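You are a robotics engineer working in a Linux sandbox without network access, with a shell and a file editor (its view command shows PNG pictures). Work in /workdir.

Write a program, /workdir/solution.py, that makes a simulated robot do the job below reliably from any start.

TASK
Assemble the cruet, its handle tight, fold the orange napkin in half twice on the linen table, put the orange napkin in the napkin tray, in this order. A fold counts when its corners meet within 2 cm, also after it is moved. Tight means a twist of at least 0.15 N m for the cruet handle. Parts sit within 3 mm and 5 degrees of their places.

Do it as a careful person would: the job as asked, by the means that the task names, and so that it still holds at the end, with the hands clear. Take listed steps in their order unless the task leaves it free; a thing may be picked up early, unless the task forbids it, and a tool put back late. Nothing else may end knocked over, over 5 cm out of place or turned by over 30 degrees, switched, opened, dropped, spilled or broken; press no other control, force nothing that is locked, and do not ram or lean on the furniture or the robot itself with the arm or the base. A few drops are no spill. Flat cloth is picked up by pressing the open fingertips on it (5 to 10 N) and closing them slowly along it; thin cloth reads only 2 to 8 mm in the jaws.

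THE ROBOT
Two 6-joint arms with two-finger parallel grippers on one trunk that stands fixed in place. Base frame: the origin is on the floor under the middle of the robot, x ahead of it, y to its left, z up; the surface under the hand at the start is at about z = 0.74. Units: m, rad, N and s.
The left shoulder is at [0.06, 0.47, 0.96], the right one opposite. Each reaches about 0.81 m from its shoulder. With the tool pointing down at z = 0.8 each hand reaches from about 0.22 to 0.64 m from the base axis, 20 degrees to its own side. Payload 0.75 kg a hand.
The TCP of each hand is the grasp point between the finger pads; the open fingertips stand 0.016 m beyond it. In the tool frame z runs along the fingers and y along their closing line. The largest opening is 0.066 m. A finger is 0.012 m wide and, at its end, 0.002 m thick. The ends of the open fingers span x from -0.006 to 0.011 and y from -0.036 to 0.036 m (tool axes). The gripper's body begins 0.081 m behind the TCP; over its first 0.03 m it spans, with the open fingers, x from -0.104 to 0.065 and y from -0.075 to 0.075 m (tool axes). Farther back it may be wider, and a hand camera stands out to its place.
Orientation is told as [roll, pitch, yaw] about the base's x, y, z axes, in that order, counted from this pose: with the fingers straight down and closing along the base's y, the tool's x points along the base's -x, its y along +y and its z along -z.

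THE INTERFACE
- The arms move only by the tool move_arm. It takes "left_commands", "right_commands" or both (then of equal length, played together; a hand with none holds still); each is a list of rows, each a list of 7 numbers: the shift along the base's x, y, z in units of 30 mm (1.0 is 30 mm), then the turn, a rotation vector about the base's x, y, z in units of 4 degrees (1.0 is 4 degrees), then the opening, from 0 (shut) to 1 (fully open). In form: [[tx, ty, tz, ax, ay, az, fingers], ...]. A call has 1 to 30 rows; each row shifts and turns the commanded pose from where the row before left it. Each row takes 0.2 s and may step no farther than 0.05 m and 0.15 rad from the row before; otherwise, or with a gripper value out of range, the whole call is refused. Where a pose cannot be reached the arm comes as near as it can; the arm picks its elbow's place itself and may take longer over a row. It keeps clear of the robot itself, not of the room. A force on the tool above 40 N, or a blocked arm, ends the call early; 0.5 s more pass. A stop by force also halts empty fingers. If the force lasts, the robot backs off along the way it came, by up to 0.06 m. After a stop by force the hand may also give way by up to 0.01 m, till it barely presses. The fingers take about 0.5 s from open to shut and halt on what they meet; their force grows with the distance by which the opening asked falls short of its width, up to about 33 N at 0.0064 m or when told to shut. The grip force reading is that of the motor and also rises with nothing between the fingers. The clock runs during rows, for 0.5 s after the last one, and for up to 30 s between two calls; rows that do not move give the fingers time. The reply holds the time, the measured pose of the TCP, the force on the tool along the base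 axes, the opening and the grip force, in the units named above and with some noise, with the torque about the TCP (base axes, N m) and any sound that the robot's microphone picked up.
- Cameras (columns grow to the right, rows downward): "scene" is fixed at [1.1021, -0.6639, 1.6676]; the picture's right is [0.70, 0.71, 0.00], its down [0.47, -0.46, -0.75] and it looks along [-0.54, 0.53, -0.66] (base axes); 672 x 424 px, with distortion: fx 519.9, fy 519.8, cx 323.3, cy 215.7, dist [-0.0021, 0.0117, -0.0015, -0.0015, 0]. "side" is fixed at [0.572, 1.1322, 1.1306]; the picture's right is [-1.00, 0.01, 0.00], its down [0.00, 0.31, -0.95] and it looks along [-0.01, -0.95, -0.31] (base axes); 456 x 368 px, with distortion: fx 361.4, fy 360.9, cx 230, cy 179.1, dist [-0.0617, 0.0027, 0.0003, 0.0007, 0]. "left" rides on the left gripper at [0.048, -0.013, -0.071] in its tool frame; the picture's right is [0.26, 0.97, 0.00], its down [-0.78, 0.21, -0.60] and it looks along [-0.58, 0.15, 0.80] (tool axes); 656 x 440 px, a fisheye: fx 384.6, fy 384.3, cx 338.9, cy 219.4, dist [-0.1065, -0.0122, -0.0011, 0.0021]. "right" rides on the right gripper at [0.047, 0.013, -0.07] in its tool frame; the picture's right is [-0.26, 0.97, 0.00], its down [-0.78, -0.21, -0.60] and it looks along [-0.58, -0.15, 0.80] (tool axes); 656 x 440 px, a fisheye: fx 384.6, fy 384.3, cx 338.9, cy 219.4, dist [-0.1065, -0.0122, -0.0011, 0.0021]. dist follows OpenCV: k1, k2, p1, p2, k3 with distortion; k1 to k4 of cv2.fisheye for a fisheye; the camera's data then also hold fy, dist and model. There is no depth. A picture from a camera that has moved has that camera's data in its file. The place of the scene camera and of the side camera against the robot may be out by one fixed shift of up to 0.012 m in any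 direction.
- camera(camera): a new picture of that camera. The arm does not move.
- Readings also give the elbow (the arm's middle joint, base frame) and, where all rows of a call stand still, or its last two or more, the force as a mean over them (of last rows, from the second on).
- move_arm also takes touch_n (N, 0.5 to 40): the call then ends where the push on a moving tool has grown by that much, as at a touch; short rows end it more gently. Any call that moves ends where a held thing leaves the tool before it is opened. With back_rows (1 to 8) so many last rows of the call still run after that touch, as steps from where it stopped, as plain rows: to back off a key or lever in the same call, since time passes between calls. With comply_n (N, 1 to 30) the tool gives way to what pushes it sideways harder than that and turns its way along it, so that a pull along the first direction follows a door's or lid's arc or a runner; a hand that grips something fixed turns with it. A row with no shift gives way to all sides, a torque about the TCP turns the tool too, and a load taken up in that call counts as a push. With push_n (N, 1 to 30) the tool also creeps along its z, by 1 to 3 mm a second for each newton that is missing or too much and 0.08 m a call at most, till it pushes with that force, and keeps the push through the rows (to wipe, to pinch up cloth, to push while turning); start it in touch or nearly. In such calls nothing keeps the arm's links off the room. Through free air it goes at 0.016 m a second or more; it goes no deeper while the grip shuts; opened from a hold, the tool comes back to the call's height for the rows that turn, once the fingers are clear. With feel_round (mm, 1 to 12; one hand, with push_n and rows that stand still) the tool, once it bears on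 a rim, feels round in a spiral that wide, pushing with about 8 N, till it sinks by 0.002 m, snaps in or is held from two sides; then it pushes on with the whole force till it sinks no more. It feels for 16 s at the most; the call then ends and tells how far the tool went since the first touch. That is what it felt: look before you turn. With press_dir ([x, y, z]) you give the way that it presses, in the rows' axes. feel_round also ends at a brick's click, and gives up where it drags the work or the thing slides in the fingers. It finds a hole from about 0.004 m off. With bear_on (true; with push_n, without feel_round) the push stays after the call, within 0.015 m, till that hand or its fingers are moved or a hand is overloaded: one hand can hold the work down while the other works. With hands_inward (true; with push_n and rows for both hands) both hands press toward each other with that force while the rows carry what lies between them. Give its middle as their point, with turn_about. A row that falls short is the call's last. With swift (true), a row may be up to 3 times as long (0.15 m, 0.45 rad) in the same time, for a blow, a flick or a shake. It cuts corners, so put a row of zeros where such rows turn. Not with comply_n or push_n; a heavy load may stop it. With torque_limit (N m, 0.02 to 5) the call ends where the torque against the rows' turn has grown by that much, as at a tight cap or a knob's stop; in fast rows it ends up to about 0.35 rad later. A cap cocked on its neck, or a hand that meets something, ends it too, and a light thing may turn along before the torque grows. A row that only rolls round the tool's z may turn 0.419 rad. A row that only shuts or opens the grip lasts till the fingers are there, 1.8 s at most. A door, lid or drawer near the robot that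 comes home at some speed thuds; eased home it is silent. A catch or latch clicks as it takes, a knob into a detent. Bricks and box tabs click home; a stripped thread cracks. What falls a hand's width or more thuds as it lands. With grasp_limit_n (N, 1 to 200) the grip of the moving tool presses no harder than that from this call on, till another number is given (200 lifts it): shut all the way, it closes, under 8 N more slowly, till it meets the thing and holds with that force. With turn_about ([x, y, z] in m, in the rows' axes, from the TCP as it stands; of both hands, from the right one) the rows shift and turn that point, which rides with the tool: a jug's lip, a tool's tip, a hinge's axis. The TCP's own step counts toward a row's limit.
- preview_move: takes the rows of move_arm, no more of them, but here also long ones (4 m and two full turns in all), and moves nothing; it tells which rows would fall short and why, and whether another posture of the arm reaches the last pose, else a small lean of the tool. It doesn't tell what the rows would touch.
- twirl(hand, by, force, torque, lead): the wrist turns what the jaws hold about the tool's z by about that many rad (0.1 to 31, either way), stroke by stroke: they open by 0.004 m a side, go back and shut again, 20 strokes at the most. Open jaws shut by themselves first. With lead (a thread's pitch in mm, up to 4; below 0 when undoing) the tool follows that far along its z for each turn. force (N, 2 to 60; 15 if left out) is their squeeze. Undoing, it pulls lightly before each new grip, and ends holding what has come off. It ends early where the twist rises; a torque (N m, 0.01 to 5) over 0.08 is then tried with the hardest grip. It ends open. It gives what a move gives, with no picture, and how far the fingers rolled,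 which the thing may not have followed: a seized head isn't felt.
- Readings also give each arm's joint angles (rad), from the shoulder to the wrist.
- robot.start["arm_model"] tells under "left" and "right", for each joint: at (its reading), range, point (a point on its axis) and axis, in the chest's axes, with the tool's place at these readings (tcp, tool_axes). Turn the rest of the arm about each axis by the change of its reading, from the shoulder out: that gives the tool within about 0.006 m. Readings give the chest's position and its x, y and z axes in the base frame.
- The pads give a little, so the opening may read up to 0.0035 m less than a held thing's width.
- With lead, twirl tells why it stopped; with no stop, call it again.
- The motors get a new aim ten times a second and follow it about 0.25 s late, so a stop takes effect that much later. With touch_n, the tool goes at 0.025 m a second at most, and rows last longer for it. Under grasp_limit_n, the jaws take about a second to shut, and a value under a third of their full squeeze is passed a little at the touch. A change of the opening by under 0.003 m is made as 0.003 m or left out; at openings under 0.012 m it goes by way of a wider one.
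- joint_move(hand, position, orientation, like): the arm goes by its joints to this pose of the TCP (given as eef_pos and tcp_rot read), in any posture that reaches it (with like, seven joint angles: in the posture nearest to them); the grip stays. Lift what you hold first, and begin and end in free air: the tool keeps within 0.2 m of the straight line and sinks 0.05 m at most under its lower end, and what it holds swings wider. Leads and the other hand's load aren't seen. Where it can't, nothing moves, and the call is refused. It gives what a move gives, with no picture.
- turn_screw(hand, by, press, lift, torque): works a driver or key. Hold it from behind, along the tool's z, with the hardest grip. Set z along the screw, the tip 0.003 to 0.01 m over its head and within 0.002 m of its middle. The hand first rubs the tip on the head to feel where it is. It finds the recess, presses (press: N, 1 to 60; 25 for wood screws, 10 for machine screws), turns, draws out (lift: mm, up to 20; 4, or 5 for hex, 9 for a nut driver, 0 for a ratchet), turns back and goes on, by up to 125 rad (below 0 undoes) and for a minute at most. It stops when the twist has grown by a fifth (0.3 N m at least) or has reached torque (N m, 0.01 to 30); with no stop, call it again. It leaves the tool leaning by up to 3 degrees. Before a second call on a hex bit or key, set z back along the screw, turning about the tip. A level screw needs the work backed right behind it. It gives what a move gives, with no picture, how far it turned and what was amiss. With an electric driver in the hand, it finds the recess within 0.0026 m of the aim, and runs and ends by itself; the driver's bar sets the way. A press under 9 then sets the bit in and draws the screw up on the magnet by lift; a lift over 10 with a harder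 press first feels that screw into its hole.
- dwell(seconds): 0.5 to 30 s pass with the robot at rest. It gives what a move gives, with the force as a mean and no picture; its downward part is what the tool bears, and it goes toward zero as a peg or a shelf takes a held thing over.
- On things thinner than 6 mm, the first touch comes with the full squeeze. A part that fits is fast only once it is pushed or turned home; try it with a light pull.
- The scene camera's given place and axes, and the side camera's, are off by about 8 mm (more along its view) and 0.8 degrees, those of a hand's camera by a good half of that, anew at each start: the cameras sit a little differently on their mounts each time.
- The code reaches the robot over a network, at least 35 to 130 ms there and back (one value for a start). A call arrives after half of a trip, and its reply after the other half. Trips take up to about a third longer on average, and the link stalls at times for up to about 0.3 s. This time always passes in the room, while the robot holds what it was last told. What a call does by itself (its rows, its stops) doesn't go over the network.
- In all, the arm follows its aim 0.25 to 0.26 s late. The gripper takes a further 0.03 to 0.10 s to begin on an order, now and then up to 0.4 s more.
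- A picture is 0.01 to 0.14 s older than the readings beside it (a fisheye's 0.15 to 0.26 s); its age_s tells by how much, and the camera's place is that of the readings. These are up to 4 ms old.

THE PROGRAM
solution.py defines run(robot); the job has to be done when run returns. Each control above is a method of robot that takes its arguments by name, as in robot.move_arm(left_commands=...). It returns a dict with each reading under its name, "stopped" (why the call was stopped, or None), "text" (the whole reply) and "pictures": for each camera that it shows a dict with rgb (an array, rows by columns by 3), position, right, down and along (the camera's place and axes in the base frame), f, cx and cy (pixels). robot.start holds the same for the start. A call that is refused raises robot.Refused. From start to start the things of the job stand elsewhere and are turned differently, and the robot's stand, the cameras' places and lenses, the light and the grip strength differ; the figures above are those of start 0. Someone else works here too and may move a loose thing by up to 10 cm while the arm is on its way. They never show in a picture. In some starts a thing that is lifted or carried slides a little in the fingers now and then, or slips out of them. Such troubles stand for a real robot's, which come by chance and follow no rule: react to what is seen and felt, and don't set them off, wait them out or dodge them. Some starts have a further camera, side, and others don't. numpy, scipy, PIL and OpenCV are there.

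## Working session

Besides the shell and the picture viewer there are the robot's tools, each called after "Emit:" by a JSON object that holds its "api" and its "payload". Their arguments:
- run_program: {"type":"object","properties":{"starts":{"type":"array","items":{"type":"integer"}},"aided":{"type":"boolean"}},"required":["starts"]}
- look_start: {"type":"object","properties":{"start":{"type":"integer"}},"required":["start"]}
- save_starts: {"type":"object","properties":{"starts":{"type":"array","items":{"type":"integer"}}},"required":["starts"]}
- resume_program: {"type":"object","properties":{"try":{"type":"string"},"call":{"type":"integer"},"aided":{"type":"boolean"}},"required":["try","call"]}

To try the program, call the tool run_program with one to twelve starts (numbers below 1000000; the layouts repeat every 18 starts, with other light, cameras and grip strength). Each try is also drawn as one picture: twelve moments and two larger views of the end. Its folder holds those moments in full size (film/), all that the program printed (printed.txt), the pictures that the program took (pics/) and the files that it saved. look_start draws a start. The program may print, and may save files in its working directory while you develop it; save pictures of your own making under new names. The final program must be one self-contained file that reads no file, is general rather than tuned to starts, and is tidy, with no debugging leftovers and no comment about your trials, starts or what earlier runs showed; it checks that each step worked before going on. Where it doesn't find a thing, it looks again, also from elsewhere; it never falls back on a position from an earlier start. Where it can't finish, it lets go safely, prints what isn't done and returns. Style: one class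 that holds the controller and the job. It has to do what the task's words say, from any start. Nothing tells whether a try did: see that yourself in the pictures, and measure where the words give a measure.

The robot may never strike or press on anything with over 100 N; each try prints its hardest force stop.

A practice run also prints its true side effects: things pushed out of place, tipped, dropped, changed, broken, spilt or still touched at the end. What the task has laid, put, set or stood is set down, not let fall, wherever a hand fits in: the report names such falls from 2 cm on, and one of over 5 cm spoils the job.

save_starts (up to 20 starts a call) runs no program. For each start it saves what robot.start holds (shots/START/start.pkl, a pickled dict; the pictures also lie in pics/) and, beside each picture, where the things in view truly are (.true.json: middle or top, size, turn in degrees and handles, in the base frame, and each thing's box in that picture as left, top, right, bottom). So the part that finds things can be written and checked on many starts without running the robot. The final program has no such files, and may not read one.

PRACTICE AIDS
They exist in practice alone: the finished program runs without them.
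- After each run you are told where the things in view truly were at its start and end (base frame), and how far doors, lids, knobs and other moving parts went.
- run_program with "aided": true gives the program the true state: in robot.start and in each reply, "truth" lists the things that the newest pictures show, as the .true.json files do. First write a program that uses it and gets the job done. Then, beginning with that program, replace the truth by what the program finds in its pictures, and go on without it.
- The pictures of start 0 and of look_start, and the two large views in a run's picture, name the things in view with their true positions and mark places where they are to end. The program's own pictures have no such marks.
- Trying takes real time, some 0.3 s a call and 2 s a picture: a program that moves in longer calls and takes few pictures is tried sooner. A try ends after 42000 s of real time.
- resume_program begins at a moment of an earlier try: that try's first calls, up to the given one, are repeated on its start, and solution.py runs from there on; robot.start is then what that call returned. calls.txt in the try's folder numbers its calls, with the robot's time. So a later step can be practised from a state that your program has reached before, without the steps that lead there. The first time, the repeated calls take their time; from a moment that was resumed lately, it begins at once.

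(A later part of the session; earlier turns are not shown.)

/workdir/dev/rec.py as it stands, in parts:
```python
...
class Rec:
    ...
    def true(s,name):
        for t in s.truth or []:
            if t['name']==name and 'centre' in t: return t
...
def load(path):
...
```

```bash
cd /workdir && cat src/10_head.py src/20_geom.py src/30_control.py
```

```text
"""Assemble the cruet, fold the orange napkin twice and lay it in the napkin tray."""
from types import SimpleNamespace as Record

import cv2
import numpy as np
from scipy.optimize import least_squares
from scipy.spatial.transform import Rotation

HANDS = ("left", "right")
UP = np.array([0.0, 0.0, 1.0])
UPRIGHT = np.eye(3)
FINGERS_DOWN = np.diag([-1.0, 1.0, -1.0])
JOINTS = [0, 1, 3, 4, 5, 6]           # the readings that belong to real joints
OPENING = 0.066
TIP = 0.016                           # fingertips beyond the TCP
TABLE_Z = 0.74
TRAY_Z = TABLE_Z + 0.004              # floor of the cruet tray
CLOTH_Z = TABLE_Z + 0.001
SIDE = {"left": 1, "right": -1}

# A joint rests off its aim by its sag and its friction; both grow with gravity's lever (m).
SAG = np.array([0.0, 0.026, 0.018, 0.063, 0.040, 0.0])
FRICTION = np.array([0.0045, 0.001, 0.0, 0.0033, 0.0024, 0.0057])
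FRICTION_BY_LEVER = np.array([0.0, 0.0154, 0.028, 0.058, 0.018, 0.0])

# How far an arm may be from its model (joints, shift, base tilt, turn of its camera), and the scene camera.
ARM_DOUBT = np.r_[np.radians([1.2, 0.5, 0.5, 3, 3, 3]), [0.004] * 3, np.radians([0.3, 0.3, 0.4, 0.4, 0.4])]
SCENE_DOUBT = np.r_[[0.01] * 3, [0.012] * 3]

# How far a thing's place (3) and turn (3) may be from where it is expected.
ROUGH = [0.02, 0.02, 0.01, 0.06, 0.06, 0.2]

# Straight edges of a finger's silhouette and two convex blocks that cover it:
# tool frame, y counted outward from the pad.
FINGER_EDGES = np.array([[(15.48, 17.39, -20), (8.2, 1.69, 16)],
                         [(7.5, 0.07, 15.86), (-1, 0.07, 15.86)],
                         [(-1.62, 0.07, 15.86), (-15.74, 3.94, -25)]]) / 1000
FINGER_BLOCKS = np.array([
    [(8.5, 0, 16), (-2, 0, 16), (8.5, 2, 16), (-2, 2, 16),
     (20, 5, -42), (20, 28, -42), (-22, 5, -42), (-22, 28, -42)],
    [(-22, 5, -42), (-22, 30, -42), (28, 6, -45), (28, 32, -45),
     (28, 7, -64), (28, 32, -64), (-32, 8, -70), (-32, 45, -70)]]) / 1000


def turned_shape(solids, circles, rims=()):
    """A thing made of upright tubes (x, y, inner r, outer r, z0, z1) with circular edges (x, y, r, z)."""
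    return Record(solids=np.array(solids) / 1000, circles=np.array([*rims, *circles]) / 1000, rims=len(rims))


def pot_shape(r):
    return turned_shape([(0, 0, 0, r, 0, 46), (0, 0, 0, 0.8 * r, 52, 58)],
                        [(0, 0, 0.8 * r, 58), (0, 0, 0.8 * r, 52), (0, 0, r, 46)])


# grip_z: height of the fingertips on the part; seat: its place on the stand (m).
PARTS = {
    "column": Record(shape=turned_shape([(0, 0, 0, 10.3, 0, 55)], [(0, 0, 10.3, 55), (0, 0, 3.1, 55), (0, 0, 10.3, 0)]),
                     radius=0.0103, height=0.055, grip_z=0.036, seat=np.array([0, 0, 0.012]), colour="brown"),
    "handle": Record(shape=turned_shape([(0, 0, 0, 12.5, 20, 35.7), (0, 0, 0, 11, 0, 10.5), (0, 0, 0, 9, 36, 39)],
                                        [(0, 0, 12.5, 35.7), (0, 0, 12.5, 20), (0, 0, 11, 10.5), (0, 0, 11, 0)]),
                     radius=0.0125, height=0.041, grip_z=0.022, seat=np.array([0, 0, 0.067]), colour="gold"),
    "mustard": Record(shape=pot_shape(23.9), radius=0.024, height=0.062, grip_z=0.028,
                      seat=np.array([-0.0333, -0.0333, 0.012]), colour="gold"),
    "oregano": Record(shape=pot_shape(18.4), radius=0.0185, height=0.062, grip_z=0.028,
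                      seat=np.array([-0.0333, 0.0333, 0.012]), colour="green"),
    "pepper": Record(shape=pot_shape(20.9), radius=0.021, height=0.062, grip_z=0.028,
                     seat=np.array([0.0333, 0.0333, 0.012]), colour="black"),
    "salt": Record(shape=pot_shape(16), radius=0.016, height=0.062, grip_z=0.028,
                   seat=np.array([0.0333, -0.0333, 0.012]), colour="white"),
}
POTS = ("mustard", "oregano", "pepper", "salt")
RINGS = [(*PARTS[name].seat[:2] * 1000, PARTS[name].radius * 1000 + 4) for name in POTS]
RING_Z = 0.024
ROD_Z = 0.078
STAND_RADIUS = 0.0764
STAND = turned_shape(
    [(0, 0, 0, 76.4, 9, 12), (0, 0, 0, 2.8, 12, 76)] + [(x, y, r - 3.5, r, 12, 24) for x, y, r in RINGS],
    [(0, 0, 76.4, 12.3)] + [(x, y, r - inset, z) for x, y, r in RINGS for inset, z in ((3.5, 24), (0, 12.3), (3.5, 12))],
    [(x, y, r, 24) for x, y, r in RINGS])
BRASS = np.array([0.3, 0.7, -0.8])    # colour weights under which a ring's rim stands out


class Unfinished(Exception):
    """A step that could not be done."""


def turn(vector):
    return cv2.Rodrigues(np.asarray(vector, float))[0]


def turn_vector(matrix):
    return Rotation.from_matrix(matrix).as_rotvec()


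def norm(vector):
    return np.linalg.norm(vector, axis=-1)


def unit(vector):
    return vector / (norm(vector)[..., None] + 1e-12)


def at_height(point, z):
    return np.array([point[0], point[1], z])


def heading(vector):
    return np.arctan2(vector[1], vector[0])


def bearing(yaw):
    return np.array([np.cos(yaw), np.sin(yaw), 0.0])


def pointing_down(yaw, lean=0.0):
    """Tool axes with the camera facing along yaw and the fingers leaning that way."""
    return turn(UP * yaw) @ turn([0, -lean, 0]) @ FINGERS_DOWN


def viewpoint(target, height, yaw, back):
    """A tool pose at a height over the table from which the hand's camera sees a target."""
    return at_height(target - back * bearing(yaw), TABLE_Z + height), pointing_down(yaw)


def forward(chain, angles):
    """TCP, tool axes, joint axes and joint points at these joint angles."""
    spin, shift, axes, points = np.eye(3), np.zeros(3), [], []
    for axis, point, angle in zip(chain.axes, chain.points, angles - chain.rest):
        axes.append(spin @ axis)
        points.append(spin @ point + shift)
        step = turn(axis * angle)
        shift, spin = shift + spin @ (point - step @ point), spin @ step
    return spin @ chain.tcp + shift, spin @ chain.tool, np.array(axes), np.array(points)


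def inverse(chain, pose, angles):
    """The joint angles near the given ones that bring the tool to a pose."""
    for _ in range(30):
        tcp, tool, axes, points = forward(chain, angles)
        error = np.r_[pose[0] - tcp, turn_vector(pose[1] @ tool.T)]
        if np.abs(error).max() < 1e-6:
            break
        slope = np.c_[np.cross(axes, tcp - points), axes].T
        angles = angles + np.clip(np.linalg.solve(slope.T @ slope + 1e-5 * np.eye(6), slope.T @ error), -0.2, 0.2)
    return angles


def with_errors(chain, errors):
    """A chain with offsets of its six joints, a shift of its tool at rest and a tilt of its base."""
    bent = Record(**{**vars(chain), "rest": chain.rest - errors[:6]})
    tilt = turn([*errors[9:11], 0])
    shift = chain.tcp + errors[6:9] - tilt @ forward(bent, chain.rest)[0]
    return Record(rest=bent.rest, points=chain.points @ tilt.T + shift, axes=chain.axes @ tilt.T,
                  tcp=tilt @ chain.tcp + shift, tool=tilt @ chain.tool)


def joint_lead(chain, angles, senses):
    """How far each joint's aim has to lie beyond an angle that it approaches in the given sense."""
    tcp, tool, axes, points = forward(chain, angles)

    def lever(mass):
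        return (np.cross(mass - points, -UP) * axes).sum(1)

    load = (lever(tcp + tool @ [0.005, 0, -0.107]) + lever(points[4]) * [0, 0.33, 0.33, 0, 0, 0]
            + lever(points[2]) * [0, 1.24, 0, 0, 0, 0])
    return senses * (FRICTION + FRICTION_BY_LEVER * np.abs(load)) - SAG * load


def between(start, end, count):
    """Evenly spaced poses from just after start up to end."""
    spin = turn_vector(end[1] @ start[1].T)
    return [(start[0] + (end[0] - start[0]) * t, turn(spin * t) @ start[1]) for t in np.arange(1, count + 1) / count]


def project(view, points):
    """Pixels of points in space."""
    x, y, z = np.moveaxis((np.asarray(points) - view.place) @ view.axes, -1, 0)
    k = view.dist
    if view.fisheye:
        r = np.hypot(x, y) + 1e-12
        angle = np.minimum(np.arctan2(r, z), 1.4)
        gain = angle * np.polyval([k[3], k[2], k[1], k[0], 1], angle ** 2) / r
        return np.stack([x * gain, y * gain], -1) * view.focal + view.centre
    x, y = x / np.maximum(z, 1e-3), y / np.maximum(z, 1e-3)
    r2 = np.minimum(x * x + y * y, 2.0)
    gain = np.polyval([k[4], k[1], k[0], 1], r2)
    return np.stack([x * gain + 2 * k[2] * x * y + k[3] * (r2 + 2 * x * x),
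                     y * gain + 2 * k[3] * x * y + k[2] * (r2 + 2 * y * y)], -1) * view.focal + view.centre


def sample(image, pixels):
    """Image values at pixels; zero outside."""
    grid = np.clip(pixels, -9, 9999).astype(np.float32).reshape(-1, pixels.shape[-2], 2)
    return cv2.remap(image, grid, None, cv2.INTER_LINEAR).reshape(pixels.shape[:-1] + image.shape[2:])


def level_grid(centre, half, step):
    """Points of a level square, rows along x and columns along y."""
    ticks = np.arange(-half, half + step / 2, step)
    return np.stack(np.meshgrid(ticks, ticks, [0.0], indexing="ij"), -1)[:, :, 0] + centre


def unhidden(points, eye, solids):
    """Which points an eye above them sees past upright tubes."""
    slope = (eye - points)[:, :2] / np.maximum((eye - points)[:, 2:], 1e-4)
    seen = np.ones(len(points), bool)
    for x, y, inner, outer, z0, z1 in solids:
        low, high = np.maximum(z0 - points[:, 2], 0), z1 - points[:, 2]
        entry = points[:, :2] + slope * low[:, None] - (x, y)
        run = slope * (high - low)[:, None]
        nearest = norm(entry + run * np.clip(-(entry * run).sum(1) / (norm(run) ** 2 + 1e-14), 0, 1)[:, None])
        farthest = np.maximum(norm(entry), norm(entry + run))
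        seen &= ~((high > low + 1e-4) & (nearest < outer - 1e-4) & (farthest > inner + 1e-4))
    return seen


def outline(shape, eye):
    """Points, tangents and rim flags of the edges that a shape shows to an eye, all in the shape's frame."""
    rows = []
    for index, (x, y, r, z) in enumerate(shape.circles):
        a = np.linspace(0, 2 * np.pi, int(np.clip(r * 3500, 24, 100)), endpoint=False)
        rows.append(np.c_[x + r * np.cos(a), y + r * np.sin(a), z + 0 * a,
                          -np.sin(a), np.cos(a), 0 * a, 0 * a + (index < shape.rims)])
    for x, y, _, r, z0, z1 in shape.solids:
        toward = eye[:2] - (x, y)
        for side in (-1, 1):
            a = np.arctan2(toward[1], toward[0]) + side * np.arccos(min(1.0, r / (norm(toward) + 1e-9)))
            heights = np.arange(z0 + 0.002, z1 - 0.001, 0.002) if norm(toward) > 1.3 * r else []
            rows += [[(x + r * np.cos(a), y + r * np.sin(a), z, 0, 0, 1, 0)] for z in heights]
    rows = np.vstack(rows)
    rows = rows[unhidden(rows[:, :3], eye, shape.solids)]
    return rows[:, :3], rows[:, 3:6], rows[:, 6] > 0


def edge_normals(view, points, tangents):
    pixels = project(view, points)
    along = unit(project(view, points + 1e-4 * unit(tangents)) - pixels)
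    return pixels, np.stack([-along[..., 1], along[..., 0]], -1)


def find_edges(image, pixels, normals, reach, weights=None):
    """Offset along each normal to the best edge within reach, and its strength.

    Where a row of weights isn't zero, only a fall of that mix of colours counts as an edge."""
    steps = np.arange(-reach - 1, reach + 1.01, 0.5)
    profile = sample(image, pixels[:, None] + normals[:, None] * steps[:, None])
    change = profile[:, 2:] - profile[:, :-2]
    strength = norm(change)
    if weights is not None:
        fall = np.maximum(-(change * weights[:, None]).sum(2), 0)
        strength = np.where(weights.any(1)[:, None], fall, strength)
    before, here, after = strength[:, :-2], strength[:, 1:-1], strength[:, 2:]
    merit = (here >= after) * (here > before) * np.sqrt(here) * np.exp(-0.5 * (steps[2:-2] / (0.8 * reach)) ** 2)
    best = np.arange(len(pixels)), merit.argmax(1)
    fine = 0.25 * (before[best] - after[best]) / (before[best] - 2 * here[best] + after[best] - 1e-6)
    return steps[2:-2][best[1]] + np.clip(fine, -0.5, 0.5), here[best] * (merit[best] > 0)


def fit_shape(view, shape, pose, spread, reaches, others=(), prior=None):
    """Lay a shape's edges on the picture's. spread: how far its place (3) and turn (3) may be from the prior."""
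    place, axes = pose
    prior = prior or pose
    stiffness = np.diag(1 / np.square(spread))
    support, count = 0.0, 0
    for reach in reaches:
        local, tangents, rim = outline(shape, (view.place - place) @ axes)
        points = place + local @ axes.T
        pixels, normals = edge_normals(view, points, tangents @ axes.T)
        seen = (sample(view.free, pixels) > 0.99) & unhidden(points, view.place, others)
        count = seen.sum()
        if count < 15:
            return Record(place=place, axes=axes, support=0.0, count=count)
        local, pixels, normals = local[seen], pixels[seen], normals[seen]
        offsets, strength = find_edges(view.image, pixels, normals, reach, rim[seen, None] * BRASS)
        targets = pixels + normals * offsets[:, None]
        trust = np.clip((strength - 4) / 8, 0, 1) * np.where(rim[seen], max(1.0, reach / 2), 1.0)
        for _ in range(3):
            arms = local @ axes.T
            pixels = project(view, place + arms)
            miss = ((pixels - targets) * normals).sum(1)
            slope = np.stack([((project(view, place + arms + 1e-5 * e) - pixels) * normals).sum(1) / 1e-5
                              for e in np.eye(3)], 1)
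            slope = np.c_[slope, np.cross(arms, slope)]
            weight = trust / (1 + (4 * miss / reach) ** 2) / (0.5 * reach) ** 2
            drift = np.r_[place - prior[0], turn_vector(axes @ prior[1].T)]
            step = -np.linalg.solve(slope.T @ (slope * weight[:, None]) + stiffness,
                                    slope.T @ (weight * miss) + stiffness @ drift)
            place, axes = place + step[:3], turn(step[3:]) @ axes
        support = float(np.mean((np.abs(miss) < 1.0) * np.minimum(trust, 1)))
    return Record(place=place, axes=axes, support=support, count=count)


def circle_scores(view, grid, radii, width):
    """For each radius, how well a circle about each point of a level grid lies on edges of the picture."""
    step = grid[1, 0, 0] - grid[0, 0, 0]
    pixels = project(view, grid)
    flat = cv2.GaussianBlur(sample(view.image, pixels), (0, 0), 0.7)
    gx, gy = np.gradient(flat, axis=(0, 1))
    field = ((gx + 1j * gy) ** 2).sum(2)
    field *= cv2.erode(sample(view.free, pixels), np.ones((3, 3))) / (np.abs(field) + 60)
    scores = []
    for radius in radii:
        spots = level_grid(np.zeros(3), step * np.ceil((radius + 3 * width) / step), step)
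        spots = spots[..., 0] + 1j * spots[..., 1]
        band = np.exp(-0.5 * ((np.abs(spots) - radius) / width) ** 2)
        kernel = band / band.sum() * np.exp(2j * np.angle(spots))
        scores.append(sum(cv2.filter2D(np.ascontiguousarray(part(field)), -1, np.ascontiguousarray(part(kernel)),
                                       borderType=cv2.BORDER_CONSTANT) for part in (np.real, np.imag)))
    return scores


def peaks(score, count):
    """Indices of the highest local maxima of a map."""
    rows, columns = np.nonzero((score >= cv2.dilate(score, np.ones((7, 7)))) & (score > 0))
    order = np.argsort(-score[rows, columns])[:count]
    return list(zip(rows[order], columns[order]))


def coloured(rgb, colour):
    """Which pixels are of the named colour."""
    hsv = cv2.cvtColor(rgb.reshape(1, -1, 3).astype(np.float32) / 255, cv2.COLOR_RGB2HSV).reshape(rgb.shape)
    hue, saturation, value = np.moveaxis(hsv, -1, 0)
    hue = (hue + 60) % 360 - 60
    return {"gold": (hue > 25) & (hue < 65) & (saturation > 0.35),
            "green": (hue > 70) & (hue < 180) & (saturation > 0.25),
            "brown": (hue > -25) & (hue < 36) & (saturation > 0.15) & (value < 0.85),
            "black": value < 0.4,
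            "white": (saturation < 0.35) & (value > 0.35)}[colour]


def cloth_votes(view, grid):
    """For each point of a grid: 1 where the view shows orange cloth, -1 where it shows wood, else 0."""
    pixels = project(view, grid)
    rgb = sample(cv2.GaussianBlur(view.rgb, (0, 0), 0.8), pixels)
    hue, saturation, value = np.moveaxis(cv2.cvtColor(rgb / 255, cv2.COLOR_RGB2HSV), -1, 0)
    hue = (hue + 60) % 360 - 60
    exposure = rgb[..., 0] / max(222.0, np.percentile(view.rgb[..., 0], 99.5))
    limit = np.interp(exposure, [0.3, 0.55, 0.9, 0.96, 1.0], [20, 22.5, 27, 29.5, 35])
    cloth = (hue > 3) & (hue < limit) & (saturation > 0.42) & (value > 0.2)
    wood = (hue >= limit) & (hue < 70) & (value > 0.2)
    return (cloth.astype(np.float32) - wood) * (sample(view.free, pixels) > 0.99)


def largest_patch(mask):
    """The largest connected patch of a mask, with its holes filled."""
    mask = cv2.morphologyEx(mask.astype(np.uint8), cv2.MORPH_CLOSE, np.ones((3, 3)))
    mask = cv2.morphologyEx(mask, cv2.MORPH_OPEN, np.ones((3, 3)))
    contours = cv2.findContours(mask, cv2.RETR_EXTERNAL, cv2.CHAIN_APPROX_NONE)[0]
    patch = np.zeros_like(mask)
    if contours:
        cv2.drawContours(patch, [max(contours, key=cv2.contourArea)], 0, 1, -1)
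    return patch


def cloth_corner(view, near, inward, radius):
    """The cloth's corner within radius of near, where two edges leave in about the two inward directions, or None."""
    grid = level_grid(near, radius + 0.06, 0.001)
    patch = largest_patch(cloth_votes(view, grid) > 0)
    open_view = cv2.erode(sample(view.free, project(view, grid)), np.ones((7, 7)), borderValue=0) > 0.99
    rim = grid[(cv2.morphologyEx(patch, cv2.MORPH_GRADIENT, np.ones((3, 3))) > 0) & open_view][:, :2]
    close = rim[norm(rim - near[:2]) < radius]
    if len(close) < 20:
        return None
    ways = np.array(inward)[:, :2]
    corner = close[(close @ ways.sum(0)).argmin()]
    for band in (0.35, 0.15, 0.1):
        normals, levels = [], []
        for index, way in enumerate(ways):
            along, across = (rim - corner) @ way, (rim - corner) @ [-way[1], way[0]]
            edge = rim[(along > 0.004) & (along < 0.04) & (np.abs(across) < 0.002 + band * along)]
            if len(edge) < 45:
                return None
            line, normal = np.linalg.svd(edge - edge.mean(0), full_matrices=False)[2]
            ways[index] = line * np.sign(line @ way)
            normals.append(normal)
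            levels.append(normal @ edge.mean(0))
        if abs(ways[0] @ ways[1]) > 0.5:
            return None
        corner = np.linalg.solve(normals, levels)
    return at_height(corner, near[2])


def inward_ways(corners, index):
    return unit(corners[[index - 1, (index + 1) % 4]] - corners[index])


class Job:
    """The controller of both arms and the steps of the job."""

    def __init__(self, robot):
        self.robot = robot
        self.reading = robot.start
        self.arms = {hand: self.arm_record(hand) for hand in HANDS}
        self.stand = None             # pose of the cruet stand
        self.places = {}              # foot of each part where it was last seen
        self.sightings = []           # views with the pixels of landmarks in them
        self.marks = {}               # where each landmark lies
        self.scene_error = np.zeros(6)
        self.held = None              # the part in the right hand and its pose in the tool frame

    # ---- Arms ----

    def arm_record(self, hand):
        start = self.robot.start
        model, chest = start["arm_model"][hand], np.array(start["chest position"])
        chain = Record(rest=np.array(model["at"])[JOINTS], points=np.array(model["point"])[JOINTS] + chest,
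                       axes=unit(np.array(model["axis"])[JOINTS]), tcp=np.array(model["tcp"]) + chest,
                       tool=turn(turn_vector(np.array(model["tool_axes"]).T)))
        arm = Record(read=chain, true=chain, skew=np.zeros(3), senses=np.zeros(6), aim=self.read_pose(hand),
                     opening=OPENING)
        picture = start["pictures"][hand]
        tcp, tool = arm.aim
        arm.mount = (tool.T @ (picture["position"] - tcp), tool.T @ self.camera_axes(picture))
        return arm

    def read_pose(self, hand):
        return (np.array(self.reading[hand + "_eef_pos"]),
                Rotation.from_euler("xyz", self.reading[hand + "_tcp_rot"]).as_matrix() @ FINGERS_DOWN)

    def angles(self, hand):
        return inverse(self.arms[hand].read, self.read_pose(hand), np.array(self.reading[hand + "_joint angles"])[JOINTS])

    def pose(self, hand):
        """Where the tool truly is."""
        return forward(self.arms[hand].true, self.angles(hand))[:2]

    def width(self, hand):
        return self.reading[hand + "_grip_width"]

    def upward_force(self, hand):
        return self.reading.get(hand + "_mean force", self.reading[hand + "_wrist_force"])[2]

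    def send(self, aims, **options):
        """Play commanded poses as rows, and keep track of the pose that each hand is left aiming at."""
        for hand, poses in aims.items():
            arm, rows = self.arms[hand], []
            for place, tool in poses:
                shift, spin = place - arm.aim[0], turn_vector(tool @ arm.aim[1].T)
                shift, spin = shift / max(1, norm(shift) / 0.049), spin / max(1, norm(spin) / 0.148)
                rows.append([*map(float, shift / 0.03), *map(float, spin / np.radians(4)), float(arm.opening / OPENING)])
                arm.aim = arm.aim[0] + shift, turn(spin) @ arm.aim[1]
            options[hand + "_commands"] = rows
        self.reading = self.robot.move_arm(**options)
        stopped = self.reading["stopped"]
        for hand in aims:
            arm, (place, tool) = self.arms[hand], self.read_pose(hand)
            if stopped and "row's line" in stopped:
                way = unit(aims[hand][-1][0] - aims[hand][0][0])
                arm.aim = arm.aim[0] + way * ((place - arm.aim[0]) @ way), arm.aim[1]
            elif stopped or "push_n" in options:
                arm.aim = place, tool
        return stopped

    def follow(self, paths, rest=1, **options):
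        """Lead the hands through true poses, one a row, with their joints' sag and friction made up for."""
        aims = {}
        for hand, path in paths.items():
            arm, angles, aims[hand] = self.arms[hand], self.angles(hand), []
            for pose in path:
                wanted = inverse(arm.true, pose, angles)
                arm.senses = np.clip(arm.senses + (wanted - angles) / 0.001, -1, 1)
                angles = wanted
                aims[hand].append(forward(arm.read, angles + joint_lead(arm.read, angles, arm.senses))[:2])
            aims[hand] += aims[hand][-1:] * rest
        for first in range(0, max(map(len, aims.values())), 30):
            stopped = self.send({hand: poses[first:first + 30] for hand, poses in aims.items()}, **options)
            if stopped:
                return stopped
        return None

    def move(self, *goals, step=0.025, **options):
        """Move in straight lines through goals, each a dict of a true pose for every hand that takes part."""
        paths = {hand: [self.pose(hand)] for hand in goals[0]}
        for goal in goals:
            count = max(max(norm(goal[hand][0] - path[-1][0]) / step,
                            norm(turn_vector(goal[hand][1] @ path[-1][1].T)) / 0.11) for hand, path in paths.items())
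            for hand, path in paths.items():
                path += between(path[-1], goal[hand], int(count) + 1)
        return self.follow({hand: path[1:] for hand, path in paths.items()}, **options)

    def stay(self, hands, rows, **options):
        return self.send({hand: [self.arms[hand].aim] * rows for hand in hands}, **options)

    def set_opening(self, hands, opening, rows=3, **options):
        for hand in hands:
            self.arms[hand].opening = min(opening, OPENING)
        return self.stay(hands, rows, **options)

    def reset_aim(self, hand):
        """In free air, give the arm an absolute aim, so that the commanded pose is known exactly."""
        place, tool = self.read_pose(hand)
        place = place + 0.01 * UP
        try:
            self.reading = self.robot.joint_move(hand=hand, position=place.tolist(),
                                                 orientation=list(self.reading[hand + "_tcp_rot"]),
                                                 like=list(self.reading[hand + "_joint angles"]))
        except self.robot.Refused:
            return
        self.arms[hand].aim = place, tool

    # ---- Cameras ----

    @staticmethod
    def camera_axes(picture):
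        return turn(turn_vector(np.array([picture["right"], picture["down"], picture["along"]]).T))

    def look(self, camera):
        """A new picture with its camera's true pose and a mask of the pixels that show the room."""
        picture = self.robot.camera(camera=camera)["pictures"][camera]
        rgb = np.asarray(picture["rgb"], np.float32)
        view = Record(camera=camera, rgb=rgb, image=cv2.GaussianBlur(255 * (rgb / 255) ** 0.75, (0, 0), 0.7),
                      focal=np.array([picture["f"], picture.get("fy", picture["f"])]),
                      centre=np.array([picture["cx"], picture["cy"]]), dist=np.array(picture.get("dist", [0.0] * 5)),
                      fisheye=picture.get("model") == "fisheye",
                      given=(np.array(picture["position"]), self.camera_axes(picture)))
        free = np.zeros(rgb.shape[:2], np.float32)
        free[1:-1, 1:-1] = 1
        if camera in HANDS:
            view.angles = self.angles(camera)
            view.place, view.axes = self.arms[camera].mount
            for side in (-1, 1):
                for block in (FINGER_BLOCKS + [0, self.width(camera) / 2, 0]) * [1, side, 1]:
                    cloud = np.linspace(block[:, None], block[None], 6).reshape(-1, 3)
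                    cv2.fillConvexPoly(free, cv2.convexHull(project(view, cloud).astype(np.int32)), 0)
        view.free = cv2.erode(free, np.ones((7, 7)))
        return self.located(view)

    def located(self, view):
        """The view with its camera's pose as the calibration now has it."""
        if view.camera in HANDS:
            arm = self.arms[view.camera]
            tcp, tool = forward(arm.true, view.angles)[:2]
            skewed = tool @ turn(arm.skew)
            view.place, view.axes = tcp + TIP * tool[:, 2] + skewed @ (arm.mount[0] - TIP * UP), skewed @ arm.mount[1]
        else:
            view.place, view.axes = view.given[0] + self.scene_error[:3], turn(self.scene_error[3:]) @ view.given[1]
        return view

    def calibrate_camera(self, hand):
        """Find the hand camera's place on the tool from the dark fingers' edges; returns the share that fits."""
        arm, view = self.arms[hand], self.look(hand)
        view.place, view.axes = arm.mount
        points, tangents = [], []
        for side in (-1, 1):
            for start, end in (FINGER_EDGES + [0, self.width(hand) / 2, 0]) * [1, side, 1]:
                points.append(np.linspace(start, end, 22)[1:-1])
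                tangents.append(np.tile((end - start) * side, (20, 1)))
        points, tangents = np.vstack(points), np.vstack(tangents)
        normals = edge_normals(view, points, tangents)[1]
        ticks = np.arange(-0.016, 0.0161, 0.001)
        shifts = np.stack(np.meshgrid(ticks, ticks[4:-4], ticks), -1).reshape(-1, 1, 3)
        pixels = project(view, points[::3] - shifts)
        light = np.log(cv2.GaussianBlur(view.rgb.max(2), (0, 0), 1.5) + 20)
        contrast = sample(light, pixels + 4 * normals[::3]) - sample(light, pixels - 4 * normals[::3])
        shift = shifts[np.clip(contrast, -0.8, 0.8).sum(1).argmax(), 0]
        for reach in (6, 3, 2):
            pixels, normals = edge_normals(view, points - shift, tangents)
            offsets, strength = find_edges(view.image, pixels, normals, reach, np.full((len(pixels), 3), -0.5))
            targets, good = pixels + normals * offsets[:, None], strength > 10
            fit = least_squares(lambda s: ((project(view, points - s) - targets) * normals).sum(1) * good, shift,
                                loss="soft_l1", f_scale=0.4, x_scale=0.001)
            shift = fit.x
        share = np.mean(good & (np.abs(fit.fun) < 1.2))
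        if share > 0.6:
            arm.mount = arm.mount[0] + shift, arm.mount[1]
        return share

    def note_marks(self, view, marks):
        """Keep the pixels at which a view shows landmarks."""
        if marks:
            self.marks.update(marks)
            self.sightings.append((view, list(marks), project(view, list(marks.values()))))

    def calibrate_arms(self):
        """Fit the arms' and cameras' errors to all landmarks seen; returns the share of sightings that agree."""
        doubt, names = np.r_[ARM_DOUBT, ARM_DOUBT, SCENE_DOUBT], list(self.marks)

        def misses(values):
            *arm_errors, self.scene_error = np.split(values[:len(doubt)] * doubt, [len(ARM_DOUBT), -6])
            for arm, errors in zip(self.arms.values(), arm_errors):
                arm.true, arm.skew = with_errors(arm.read, errors), errors[-3:]
            for name, place in zip(names, values[len(doubt):].reshape(-1, 2) / 100):
                self.marks[name] = at_height(place, self.marks[name][2])
            return np.concatenate([(project(self.located(view), [self.marks[name] for name in seen]) - pixels).ravel()
                                   for view, seen, pixels in self.sightings])

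        def costs(values, scale):
            miss = misses(values)
            return np.r_[2 * np.sign(miss) * scale * np.sqrt(np.log1p((miss / scale) ** 2)), values[:len(doubt)]]

        values = np.r_[np.zeros(len(doubt)), np.ravel([self.marks[name][:2] for name in names]) * 100]
        for scale in (20.0, 1.5):
            values = least_squares(costs, values, args=(scale,), max_nfev=25).x
        return np.mean(np.abs(misses(values)) < 2)
```

```bash
cd /workdir && cat src/40_see.py src/45_survey.py src/60_napkin_see.py build.sh dev/exp.py dev/rec.py solution.py tmp/both.sh tmp/crop.py tmp/mm.py
```

```text
    # ---- Seeing the cruet ----

    def solids(self, but=None):
        """The tubes that make up everything known on the cruet tray, in the base frame."""
        things = [(PARTS[name].shape, place, UPRIGHT) for name, place in self.places.items() if name != but]
        if self.stand and but != "stand":
            things.append((STAND, *self.stand))
        return [(*(place + axes @ [x, y, 0])[:2], inner, outer + 0.001, z0 + place[2], z1 + place[2])
                for shape, place, axes in things for x, y, inner, outer, z0, z1 in shape.solids]

    def search_stand(self, view, near, spread):
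        """Search a picture for the stand's four rings and fit the whole stand to it."""
        grid = level_grid(at_height(near, TRAY_Z + RING_Z), 0.24, 0.001)
        scores = circle_scores(view, grid, [PARTS[name].radius + 0.002 for name in POTS], 0.0015)
        scores = [cv2.dilate(score, np.ones((5, 5))) for score in scores]
        guesses = []
        for yaw in np.radians(np.arange(0, 360, 5)):
            spots = [np.round(turn(UP * yaw) @ PARTS[name].seat / 0.001).astype(int)[:2] for name in POTS]
            total = sum(np.roll(score, -spot, (0, 1)) for score, spot in zip(scores, spots))
            total = cv2.blur(total, (3, 3))
            best = np.unravel_index(total.argmax(), total.shape)
            guesses.append((total[best], yaw, at_height(grid[best], TRAY_Z)))
        guesses = [g for i, g in enumerate(guesses) if g[0] >= max(guesses[i - 1][0], guesses[(i + 1) % 72][0])]
        fits = [fit_shape(view, STAND, (place, turn(UP * yaw)), spread, (8, 6, 6, 4, 3, 2), self.solids("stand"))
                for _, yaw, place in sorted(guesses, key=lambda g: -g[0])[:4]]
        return max(fits, key=lambda fit: fit.support)

    def colour_share(self, view, name, fit, others):
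        """How much of a fitted part shows the colours that it should."""
        part = PARTS[name]
        _, _, radius, z = part.shape.circles[0]
        patches = [(part.colour, 0.65 * radius, z + 0.003 * (name == "handle"))]
        if name in POTS:
            patches = [("white", 0.7 * radius, z + 0.002), (part.colour, 0.93 * part.radius, 0.048)]
        shares = []
        for colour, r, z in patches:
            a = np.linspace(0, 2 * np.pi, 40, endpoint=False)
            local = np.c_[r * np.cos(a), r * np.sin(a), z + 0 * a]
            if name in POTS:
                local = local[unhidden(local, (view.place - fit.place) @ fit.axes, part.shape.solids)]
            points = fit.place + local @ fit.axes.T
            pixels = project(view, points)
            seen = (sample(view.free, pixels) > 0.99) & unhidden(points, view.place, others)
            shares.append(coloured(sample(view.rgb, pixels), colour)[seen].mean() if seen.sum() > 3 else 0.0)
        return min(shares)

    def search_part(self, view, name, near, half):
        """The best match for an upright part whose foot lies within half of near, or None."""
        part, others = PARTS[name], self.solids(name)
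        _, _, radius, z = part.shape.circles[0]
        grid = level_grid(near + UP * z, half + 0.025, 0.001)
        score = circle_scores(view, grid, [radius], 0.001)[0]
        score[np.abs(grid - near)[..., :2].max(2) > half] = 0
        fits = []
        for peak in peaks(score, 4 if half < 0.03 else 14):
            fit = fit_shape(view, part.shape, (grid[peak] - UP * z, UPRIGHT), [0.01, 0.01, 0.001, 1e-3, 1e-3, 1e-3],
                            (4, 3, 2), others)
            fit.colour = self.colour_share(view, name, fit, others)
            fit.merit = fit.support * min(1.0, fit.colour / 0.6) * min(1.0, fit.count / 60)
            fits.append(fit)
        return max(fits, key=lambda fit: fit.merit, default=None)

    def find_stand(self):
        """Look for the cruet stand from where the right hand is, then from above the right half of the table."""
        for spot in (None, (0.42, -0.35), (0.3, -0.25), (0.3, -0.5), (0.55, -0.45), (0.52, -0.2)):
            if spot:
                self.move({"right": (at_height(spot, TABLE_Z + 0.27), FINGERS_DOWN)}, step=0.04)
            view = self.look("right")
            fit = self.search_stand(view, view.place + 0.13 * bearing(heading(view.axes[:, 2])), ROUGH)
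            if fit.support > 0.6:
                return fit
        raise Unfinished("the cruet stand is not to be seen")

    def sight_marks(self, camera, stand, corners):
        """Take a picture and note the napkin's corners and the stand's rings in it."""
        view, marks = self.look(camera), {}
        for index, corner in enumerate(corners):
            corner = cloth_corner(view, corner, inward_ways(corners, index), 0.07)
            if corner is not None:
                marks[index] = corner
        if norm(view.place - stand) < 0.33:
            fit = self.search_stand(view, stand, ROUGH)
            if fit.support > 0.6 and fit.count > 250:
                for name in POTS:
                    ray = fit.place + fit.axes @ at_height(PARTS[name].seat, RING_Z) - view.place
                    marks[name] = view.place + ray * (TRAY_Z + RING_Z - view.place[2]) / ray[2]
        self.note_marks(view, marks)

    def survey(self):
        """Look at the stand and the napkin from several sides, to learn where the hands and cameras truly are."""
        for hand in HANDS:
            self.reset_aim(hand)
        uncalibrated = set(HANDS)
        for _ in range(3):
            self.sightings, self.marks = [], {}
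            stand, corners = self.find_stand().place, self.find_napkin().corners
            near, left, right = (corners[0] + corners[1]) / 2, (corners[0] + corners[3]) / 2, corners[1:3].mean(0)
            self.sight_marks("scene", stand, corners)
            for stations in (((near, 0.23, 0.0, 0.02), (stand, 0.14, 0.0, 0.05)),
                             ((corners[0], 0.12, -0.8, 0.05), (stand, 0.14, -1.2, 0.05)),
                             ((left, 0.23, -1.57, 0.04), (stand, 0.14, 1.2, 0.05)),
                             ((corners[3], 0.12, -0.8, 0.08), (right, 0.23, 1.57, 0.04)),
                             ((left, 0.2, 0.0, 0.17), (corners[1], 0.16, 0.8, 0.05)),
                             ((corners[0], 0.25, -0.8, 0.02), (stand, 0.22, 0.2, 0.15))):
                self.move({hand: viewpoint(*station) for hand, station in zip(HANDS, stations)}, step=0.04)
                uncalibrated = {hand for hand in sorted(uncalibrated) if self.calibrate_camera(hand) < 0.85}
                for hand in HANDS:
                    self.sight_marks(hand, stand, corners)
            if self.calibrate_arms() > 0.9 and all(name in self.marks for name in POTS):
                return
        raise Unfinished("the cameras' views do not agree")

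    # ---- Seeing the napkin ----

    def napkin_outline(self, views):
        """Area and corners (near left, near right, far right, far left) of the cloth in these views, or None."""
        grid = level_grid(np.array([0.5, 0.05, CLOTH_Z]), 0.45, 0.002)
        votes = sum(cloth_votes(view, grid) / norm(grid - view.place) ** 3 for view in views)
        points = grid[largest_patch(votes > 0) > 0]
        if len(points) < 2000:
            return None
        yaw = np.radians((cv2.minAreaRect(np.float32(points[:, :2] * 1000))[2] + 45) % 90 - 45)
        diagonals = np.array([[-1, 1, 0], [-1, -1, 0], [1, -1, 0], [1, 1, 0]]) @ turn(UP * yaw).T
        return Record(area=len(points) * 0.002 ** 2, corners=points[(points @ diagonals.T).argmax(0)], points=points)

    def find_napkin(self):
        napkin = self.napkin_outline([self.look("scene")])
        if not napkin:
            raise Unfinished("the napkin is not to be seen")
        return napkin

#!/bin/bash
cd /workdir; cat src/*.py > job.py; python3 -c "import ast;ast.parse(open('job.py').read())"
python3 dev/lint.py
"""dev helpers for experiments"""
import sys; sys.path[:0]=['/workdir/dev','/workdir']
from rec import Rec
import pickle,glob
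from job import *
np.set_printoptions(precision=3,suppress=True,linewidth=200)
def leaning(hand,p,closing,lean):
    """closing: yaw of closing line (0 = along y); lean about the closing line, + = fingers point along +x of that yaw"""
    return turn(UP*closing)@turn([0,-lean,0])@FINGERS_DOWN
class Exp(Job):
    def __init__(s,robot,state=None):
        sys.stdout=open('out.txt','w',buffering=1)
        if state and robot.start['t']>0:
            s.robot=Rec(robot); d=pickle.load(open(glob.glob('/workdir/runs/'+state+'.pkl')[0],'rb')); s.robot.n=d.pop('n'); vars(s).update(d)
        else: super().__init__(Rec(robot))
    def save(s,tag):
        pickle.dump(dict({k:v for k,v in vars(s).items() if k not in('robot','sightings')},n=s.robot.n,sightings=[]),open(f'{tag}.pkl','wb')); print('SAVED',tag,'call',s.robot.n)
    def calibrate_arms(s):
        r=super().calibrate_arms(); print('calib',r,*[np.degrees(a.read.rest-a.true.rest).round(1) for a in s.arms.values()],[(v.camera[0],len(n)) for v,n,_ in s.sightings]); return r
    def sh(s,l,hands=HANDS):
        r=s.reading
        print(f'[{s.robot.n}]',l,'t',r['t'],r['stopped'] or '',*[f"{h[0].upper()} {s.pose(h)[0]} F{r[h+'_wrist_force']} w{r[h+'_grip_width']} g{r[h+'_grasp_force']}" for h in hands],
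              *[x for x in r['text'].split('\n') if not x.startswith(('left_','right_','chest','t:','left joints allow','right joints allow','stopped'))])
    def pics(s,*cams):
        for c in cams: s.robot.camera(camera=c)
    def nap(s,l=''):
        s.robot.camera(camera='scene'); t=s.robot.true('orange napkin')
        print('   napkin',l,(np.array(t['own_corners'])*1000-[0,0,740]).round().astype(int).tolist(),{k:v for k,v in t.items() if k not in('name','box','corners','own_corners','centre')})
        return np.array(t['own_corners'])
    def pinch0(j,goals,w=.04,n=7):
        H=list(goals)
        def at(z): return {h:(at_height(p,TABLE_Z+z)-R[:,2]*TIP,R) for h,(p,R) in goals.items()}
        for h in H: j.arms[h].opening=w
        j.move(at(.12),at(.04)); j.move(at(.006),step=.008)
        j.stay(H,8,push_n=n); j.sh('push',H); j.pics(*H)
        rows=[[0]*6+[x/OPENING] for x in np.linspace(w,0,8)]+[[0]*7]*2
        j.reading=j.robot.move_arm(push_n=n,**{h+'_commands':rows for h in H})
        for h in H: j.arms[h].opening=0; j.arms[h].aim=j.read_pose(h)
        j.sh('shut',H); j.pics(*H)
    def tips(j,goals,step=.015):
        j.move({h:(np.array(p)+UP*TABLE_Z-R@[.0033,0,TIP],R) for h,(p,R) in goals.items()},step=step)
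    def pinch1(j,goals,w=.044,n=7,shift=None,k=5):
        H=list(goals)
        for h in H: j.arms[h].opening=w
        j.tips({h:(at_height(p,.06),R) for h,(p,R) in goals.items()},.035); j.tips({h:(at_height(p,.005),R) for h,(p,R) in goals.items()},.01)
        j.stay(H,6,push_n=n); j.sh('push',H); j.pics(*H)
        rows={h+'_commands':[[*((shift or {}).get(h,np.zeros(3))/k/.03),0,0,0,x/OPENING] for x in np.linspace(w,0,k+1)[1:]]+[[0]*7]*2 for h in H}
        j.reading=j.robot.move_arm(push_n=n,**rows)
        for h in H: j.arms[h].opening=0; j.arms[h].aim=j.read_pose(h)
        j.sh('shut',H); j.pics(*H)
    def path(j,pts,step=.015,**k):
        return j.move(*[{h:(np.array(p)+UP*TABLE_Z-R@[.0033,0,TIP],R) for h,(p,R) in g.items()} for g in pts],step=step,**k)
    def tip(j,h):
        p,R=j.pose(h); return p+R@[.0033,0,TIP]-UP*TABLE_Z
    def spin(j,c,r=.1,a0=0,a1=np.pi/2,c1=None):
        c1=c if c1 is None else c1
        def at(a,z):
            g={}
            for h in HANDS:
                p=c+(c1-c)*(a-a0)/(a1-a0)+SIDE[h]*r*bearing(a+np.pi/2); d=p-[.06,.47*SIDE[h],0]
                g[h]=(p+UP*z,pointing_down(heading(d),np.arcsin(max(.15,(norm(d)-.56)/.216))))
            return g
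        for h in HANDS: j.arms[h].opening=.012
        j.path([at(a0,.06)],.03); j.path([at(a0,.006)],.01); j.stay(HANDS,6,push_n=4); j.sh('push'); z={h:j.tip(h)[2] for h in HANDS}
        for k in range(2):
            A=a0+(a1-a0)*(k+np.arange(1,7)/6)/2
            j.path([{h:(p+UP*z[h],R) for h,(p,R) in at(a,0).items()} for a in A],.008,push_n=4); j.sh('spin'); j.nap()
        j.path([at(a1,.08)],.02); j.pics('left','right'); j.nap()
"""dev-only recorder around robot"""
import pickle, time, numpy as np
class Rec:
    def __init__(s,robot):
        s._r=robot; s.start=robot.start; s.Refused=robot.Refused; s.f=open('log.pkl','wb'); s.n=0
        s.truth=robot.start.get('truth'); s._d(('start',{},robot.start))
    def _d(s,x):
        pickle.dump(x,s.f); s.f.flush()
    def note(s,k,v=None): s._d(('note',{'k':k},v))
    def true(s,name):
        for t in s.truth or []:
            if t['name']==name and 'centre' in t: return t
    def __getattr__(s,name):
        fn=getattr(s._r,name)
        def call(**kw):
            r=fn(**kw); s.n+=1
            if r.get('truth'): s.truth=r['truth']
            q={k:v for k,v in r.items() if k!='arm_model'}; q['n']=s.n
            if q.get('pictures'):
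                import cv2
                q['pictures']={c:dict(p,rgb=cv2.imencode('.png',p['rgb'])[1]) for c,p in q['pictures'].items()}
            s._d((name,kw,q)); return r
        return call
def load(path):
    import cv2,glob,os
    if isinstance(path,int): path=glob.glob(f'/workdir/runs/{path:03d}_*')[0]
    out=[]
    with open(os.path.join(path,'log.pkl'),'rb') as f:
        while True:
            try: x=pickle.load(f)
            except Exception: break
            if x[0]!='note':
                for p in (x[2].get('pictures') or {}).values():
                    if p['rgb'].ndim<3: p['rgb']=cv2.imdecode(p['rgb'],1)
            out.append(x)
    return out
def shots(path,cam=None):
    """(picture, last readings, truth, call number, camera)"""
    last=None; out=[]
    for name,kw,r in load(path):
        if name=='note': continue
        if 't' in r and 'right_eef_pos' in r: last=r
        for c,p in (r.get('pictures') or {}).items():
            if cam is None or c==cam: out.append(dict(pic=p,read=last,truth=r.get('truth'),n=r.get('n',0),cam=c))
    return out
import sys; sys.path[:0]=['/workdir/dev']
from exp import *
def run(robot):
    j=Exp(robot,'009_start0/survey')
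    T=j.nap(); C=np.array([j.marks[i] for i in range(4)]); j.off=off=(C-T).mean(0)-UP*.741
    u=unit(C[3]+C[2]-C[0]-C[1]); v=np.cross(UP,u); yaw=heading(u); C[:,2]=0
    R={h:pointing_down(yaw-SIDE[h]*np.pi/2) for h in HANDS}
    P=dict(left=C[0]+u*.019-v*.013,right=C[1]+u*.019+v*.013)
    j.tips({h:(P[h]+UP*.15,R[h]) for h in HANDS},.04)
    j.pinch1({h:(P[h],R[h]) for h in HANDS},w=.042,shift={h:u*.02 for h in HANDS}); j.nap()
    z0={h:j.tip(h)[2] for h in HANDS}
    def go(*xz,step=.02):
        j.path([{h:([x,.165*SIDE[h],z+z0[h]],R[h]) for h in HANDS} for x,z in xz],step); j.sh(np.round(xz[-1],3)); 
        return j.nap()
    C=go((.3,.04),(.21,.07))+off
    x=C[2:,0].mean()-.04
    go((x-.21,.11),(x-.13,.13),(x-.06,.1),(x-.01,.045),(x,.007)); j.pics('left','right'); j.save('laid')
    j.set_opening(HANDS,.008); j.sh('open'); j.pics('left','right'); j.nap()
    go((x+.03,.005),step=.006); j.pics('left','right')
    go((x+.06,.005),step=.006); j.pics('left','right')
    go((x+.06,.04),(x+.02,.1)); j.pics('left','right'); j.save('fold1')
    j.spin(np.array([x+.04-.088,0,0])); j.save('spun')
#!/bin/bash
# both.sh RUN from [cx cy cz half]
cd /workdir; r=$1; f=$2; shift; shift; cat runs/${r}*/out.txt | sed 's/np.float64//g;s/F\[[^]]*\] //g' | cut -c1-260
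python3 tmp/mm.py $r left,right 4 .5 $f 999 >/dev/null; cp tmp/m.png tmp/m2.png; python3 tmp/crop.py $r scene 4 328 $f 999 "$@" > /dev/null; python3 -c "
import cv2,numpy as np
cv2.imwrite('tmp/m.png',np.vstack([cv2.imread('tmp/m2.png'),cv2.imread('tmp/m.png')]))"
import sys,glob,cv2,os; sys.path[:0]=['/workdir','/workdir/dev']
from off import *
# usage: crop.py rundir cams cols size from to [cx cy cz half]
a=sys.argv; d=glob.glob('/workdir/runs/'+a[1]+'*')[0]; cams=a[2].split(','); lo,hi=int(a[5]),int(a[6]); W=int(a[4])
c=np.array([float(x) for x in a[7:10]]) if len(a)>7 else np.array([.43,0,.79]); half=float(a[10]) if len(a)>10 else .26
S=[s for s in shots(d) if s['cam'] in cams and lo<=s['n']<=hi]; ims=[]
for s in S:
    p=s['pic']; A=np.array([p['right'],p['down'],p['along']]); q=A@(c-p['position']); u=q[:2]/q[2]*p['f']+[p['cx'],p['cy']]; k=W/2/(half/q[2]*p['f'])
    ims.append(cv2.warpAffine(p['rgb'][...,::-1].copy(),np.array([[k,0,W/2-k*u[0]],[0,k,W*.33-k*u[1]]]),(W,int(W*.66)),flags=cv2.INTER_CUBIC))
mont(ims,int(a[3]),'/workdir/tmp/m.png',1,[f"{s['n']} {s['cam']}" for s in S]); print(len(S))
import sys,glob,cv2,os; sys.path[:0]=['/workdir','/workdir/dev']
from mont import mont; from rec import *
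# usage: mm.py rundir cams cols scale [from to]
d=glob.glob('/workdir/runs/'+sys.argv[1]+'*')[0]; cams=sys.argv[2].split(','); lo,hi=(int(sys.argv[5]),int(sys.argv[6])) if len(sys.argv)>5 else (1,9999)
S=[s for s in shots(d) if s['cam'] in cams and lo<=s['n']<=hi]
ims=[cv2.resize(s['pic']['rgb'][...,::-1].copy(),(656,440)) for s in S]
mont(ims,int(sys.argv[3]),'/workdir/tmp/m.png',float(sys.argv[4]),[f"{s['n']} {s['cam']}" for s in S]); print(len(S))
```

View /workdir/start0/pics/000_scene.png

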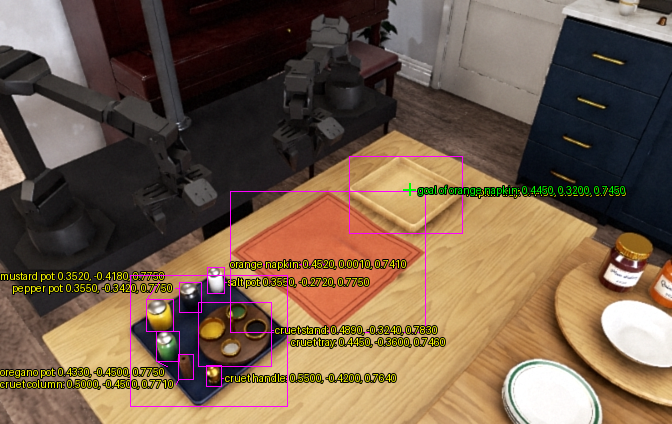

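```bash
cd /workdir
python3 - <<'E'
import pickle,numpy as np
s=pickle.load(open('shots/0/start.pkl','rb'))
print(s['arm_model']['right']['range'], s['arm_model']['right']['at'])
import json,glob
for t in json.load(open(glob.glob('shots/0/pics/*scene.true.json')[0])): print(t)
E
cat dev/off.py
```

```text
[[-3.05433, 3.05433], [-1.81514, 1.22173], [0.0, 0.0], [0.03491, 3.10669], [-3.05433, 3.05433], [-1.8326, 2.19911], [-3.05433, 3.05433]] [0.47508, -0.06859, 0.0, 1.9169, -0.00017, 1.31476, 0.47264]
time_s
things
"""offline: Job fed from recorded pictures"""
import sys; sys.path[:0]=['/workdir/dev','/workdir']
from rec import *; from mont import *; from job import *; import job, json, time
np.set_printoptions(precision=1,suppress=True,linewidth=200,sign=' ',floatmode='fixed')
FULL=dict(column='cruet column',handle='cruet handle',mustard='mustard pot',oregano='oregano pot',pepper='pepper pot',salt='salt pot',stand='cruet stand')
class Fake:
    def __init__(s,start): s.start=start; s.pic=None
    def camera(s,camera): return {'pictures':{camera:s.pic or s.start['pictures'][camera]}}
def feed(j,s): j.robot.pic=s['pic']; j.reading=s['read']
def tru(truth,name):
    for t in truth:
        if t['name']==FULL.get(name,name) and 'centre' in t: return t
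def foot(truth,name):
    t=tru(truth,name); return at_height(t['centre'],t['foot_top_z'][0])
def overlay(view,items,k=1):
    im=cv2.resize(view.rgb[...,::-1].astype(np.uint8),None,fx=k,fy=k,interpolation=cv2.INTER_CUBIC)
    for shape,place,axes in items:
        P=outline(shape,(view.place-place)@axes)[0]
        for u in project(view,place+P@axes.T): cv2.circle(im,tuple(np.round(((u+.5)*k-.5)*8).astype(int)),5,(255,255,0),-1,cv2.LINE_AA,3)
    return im
```

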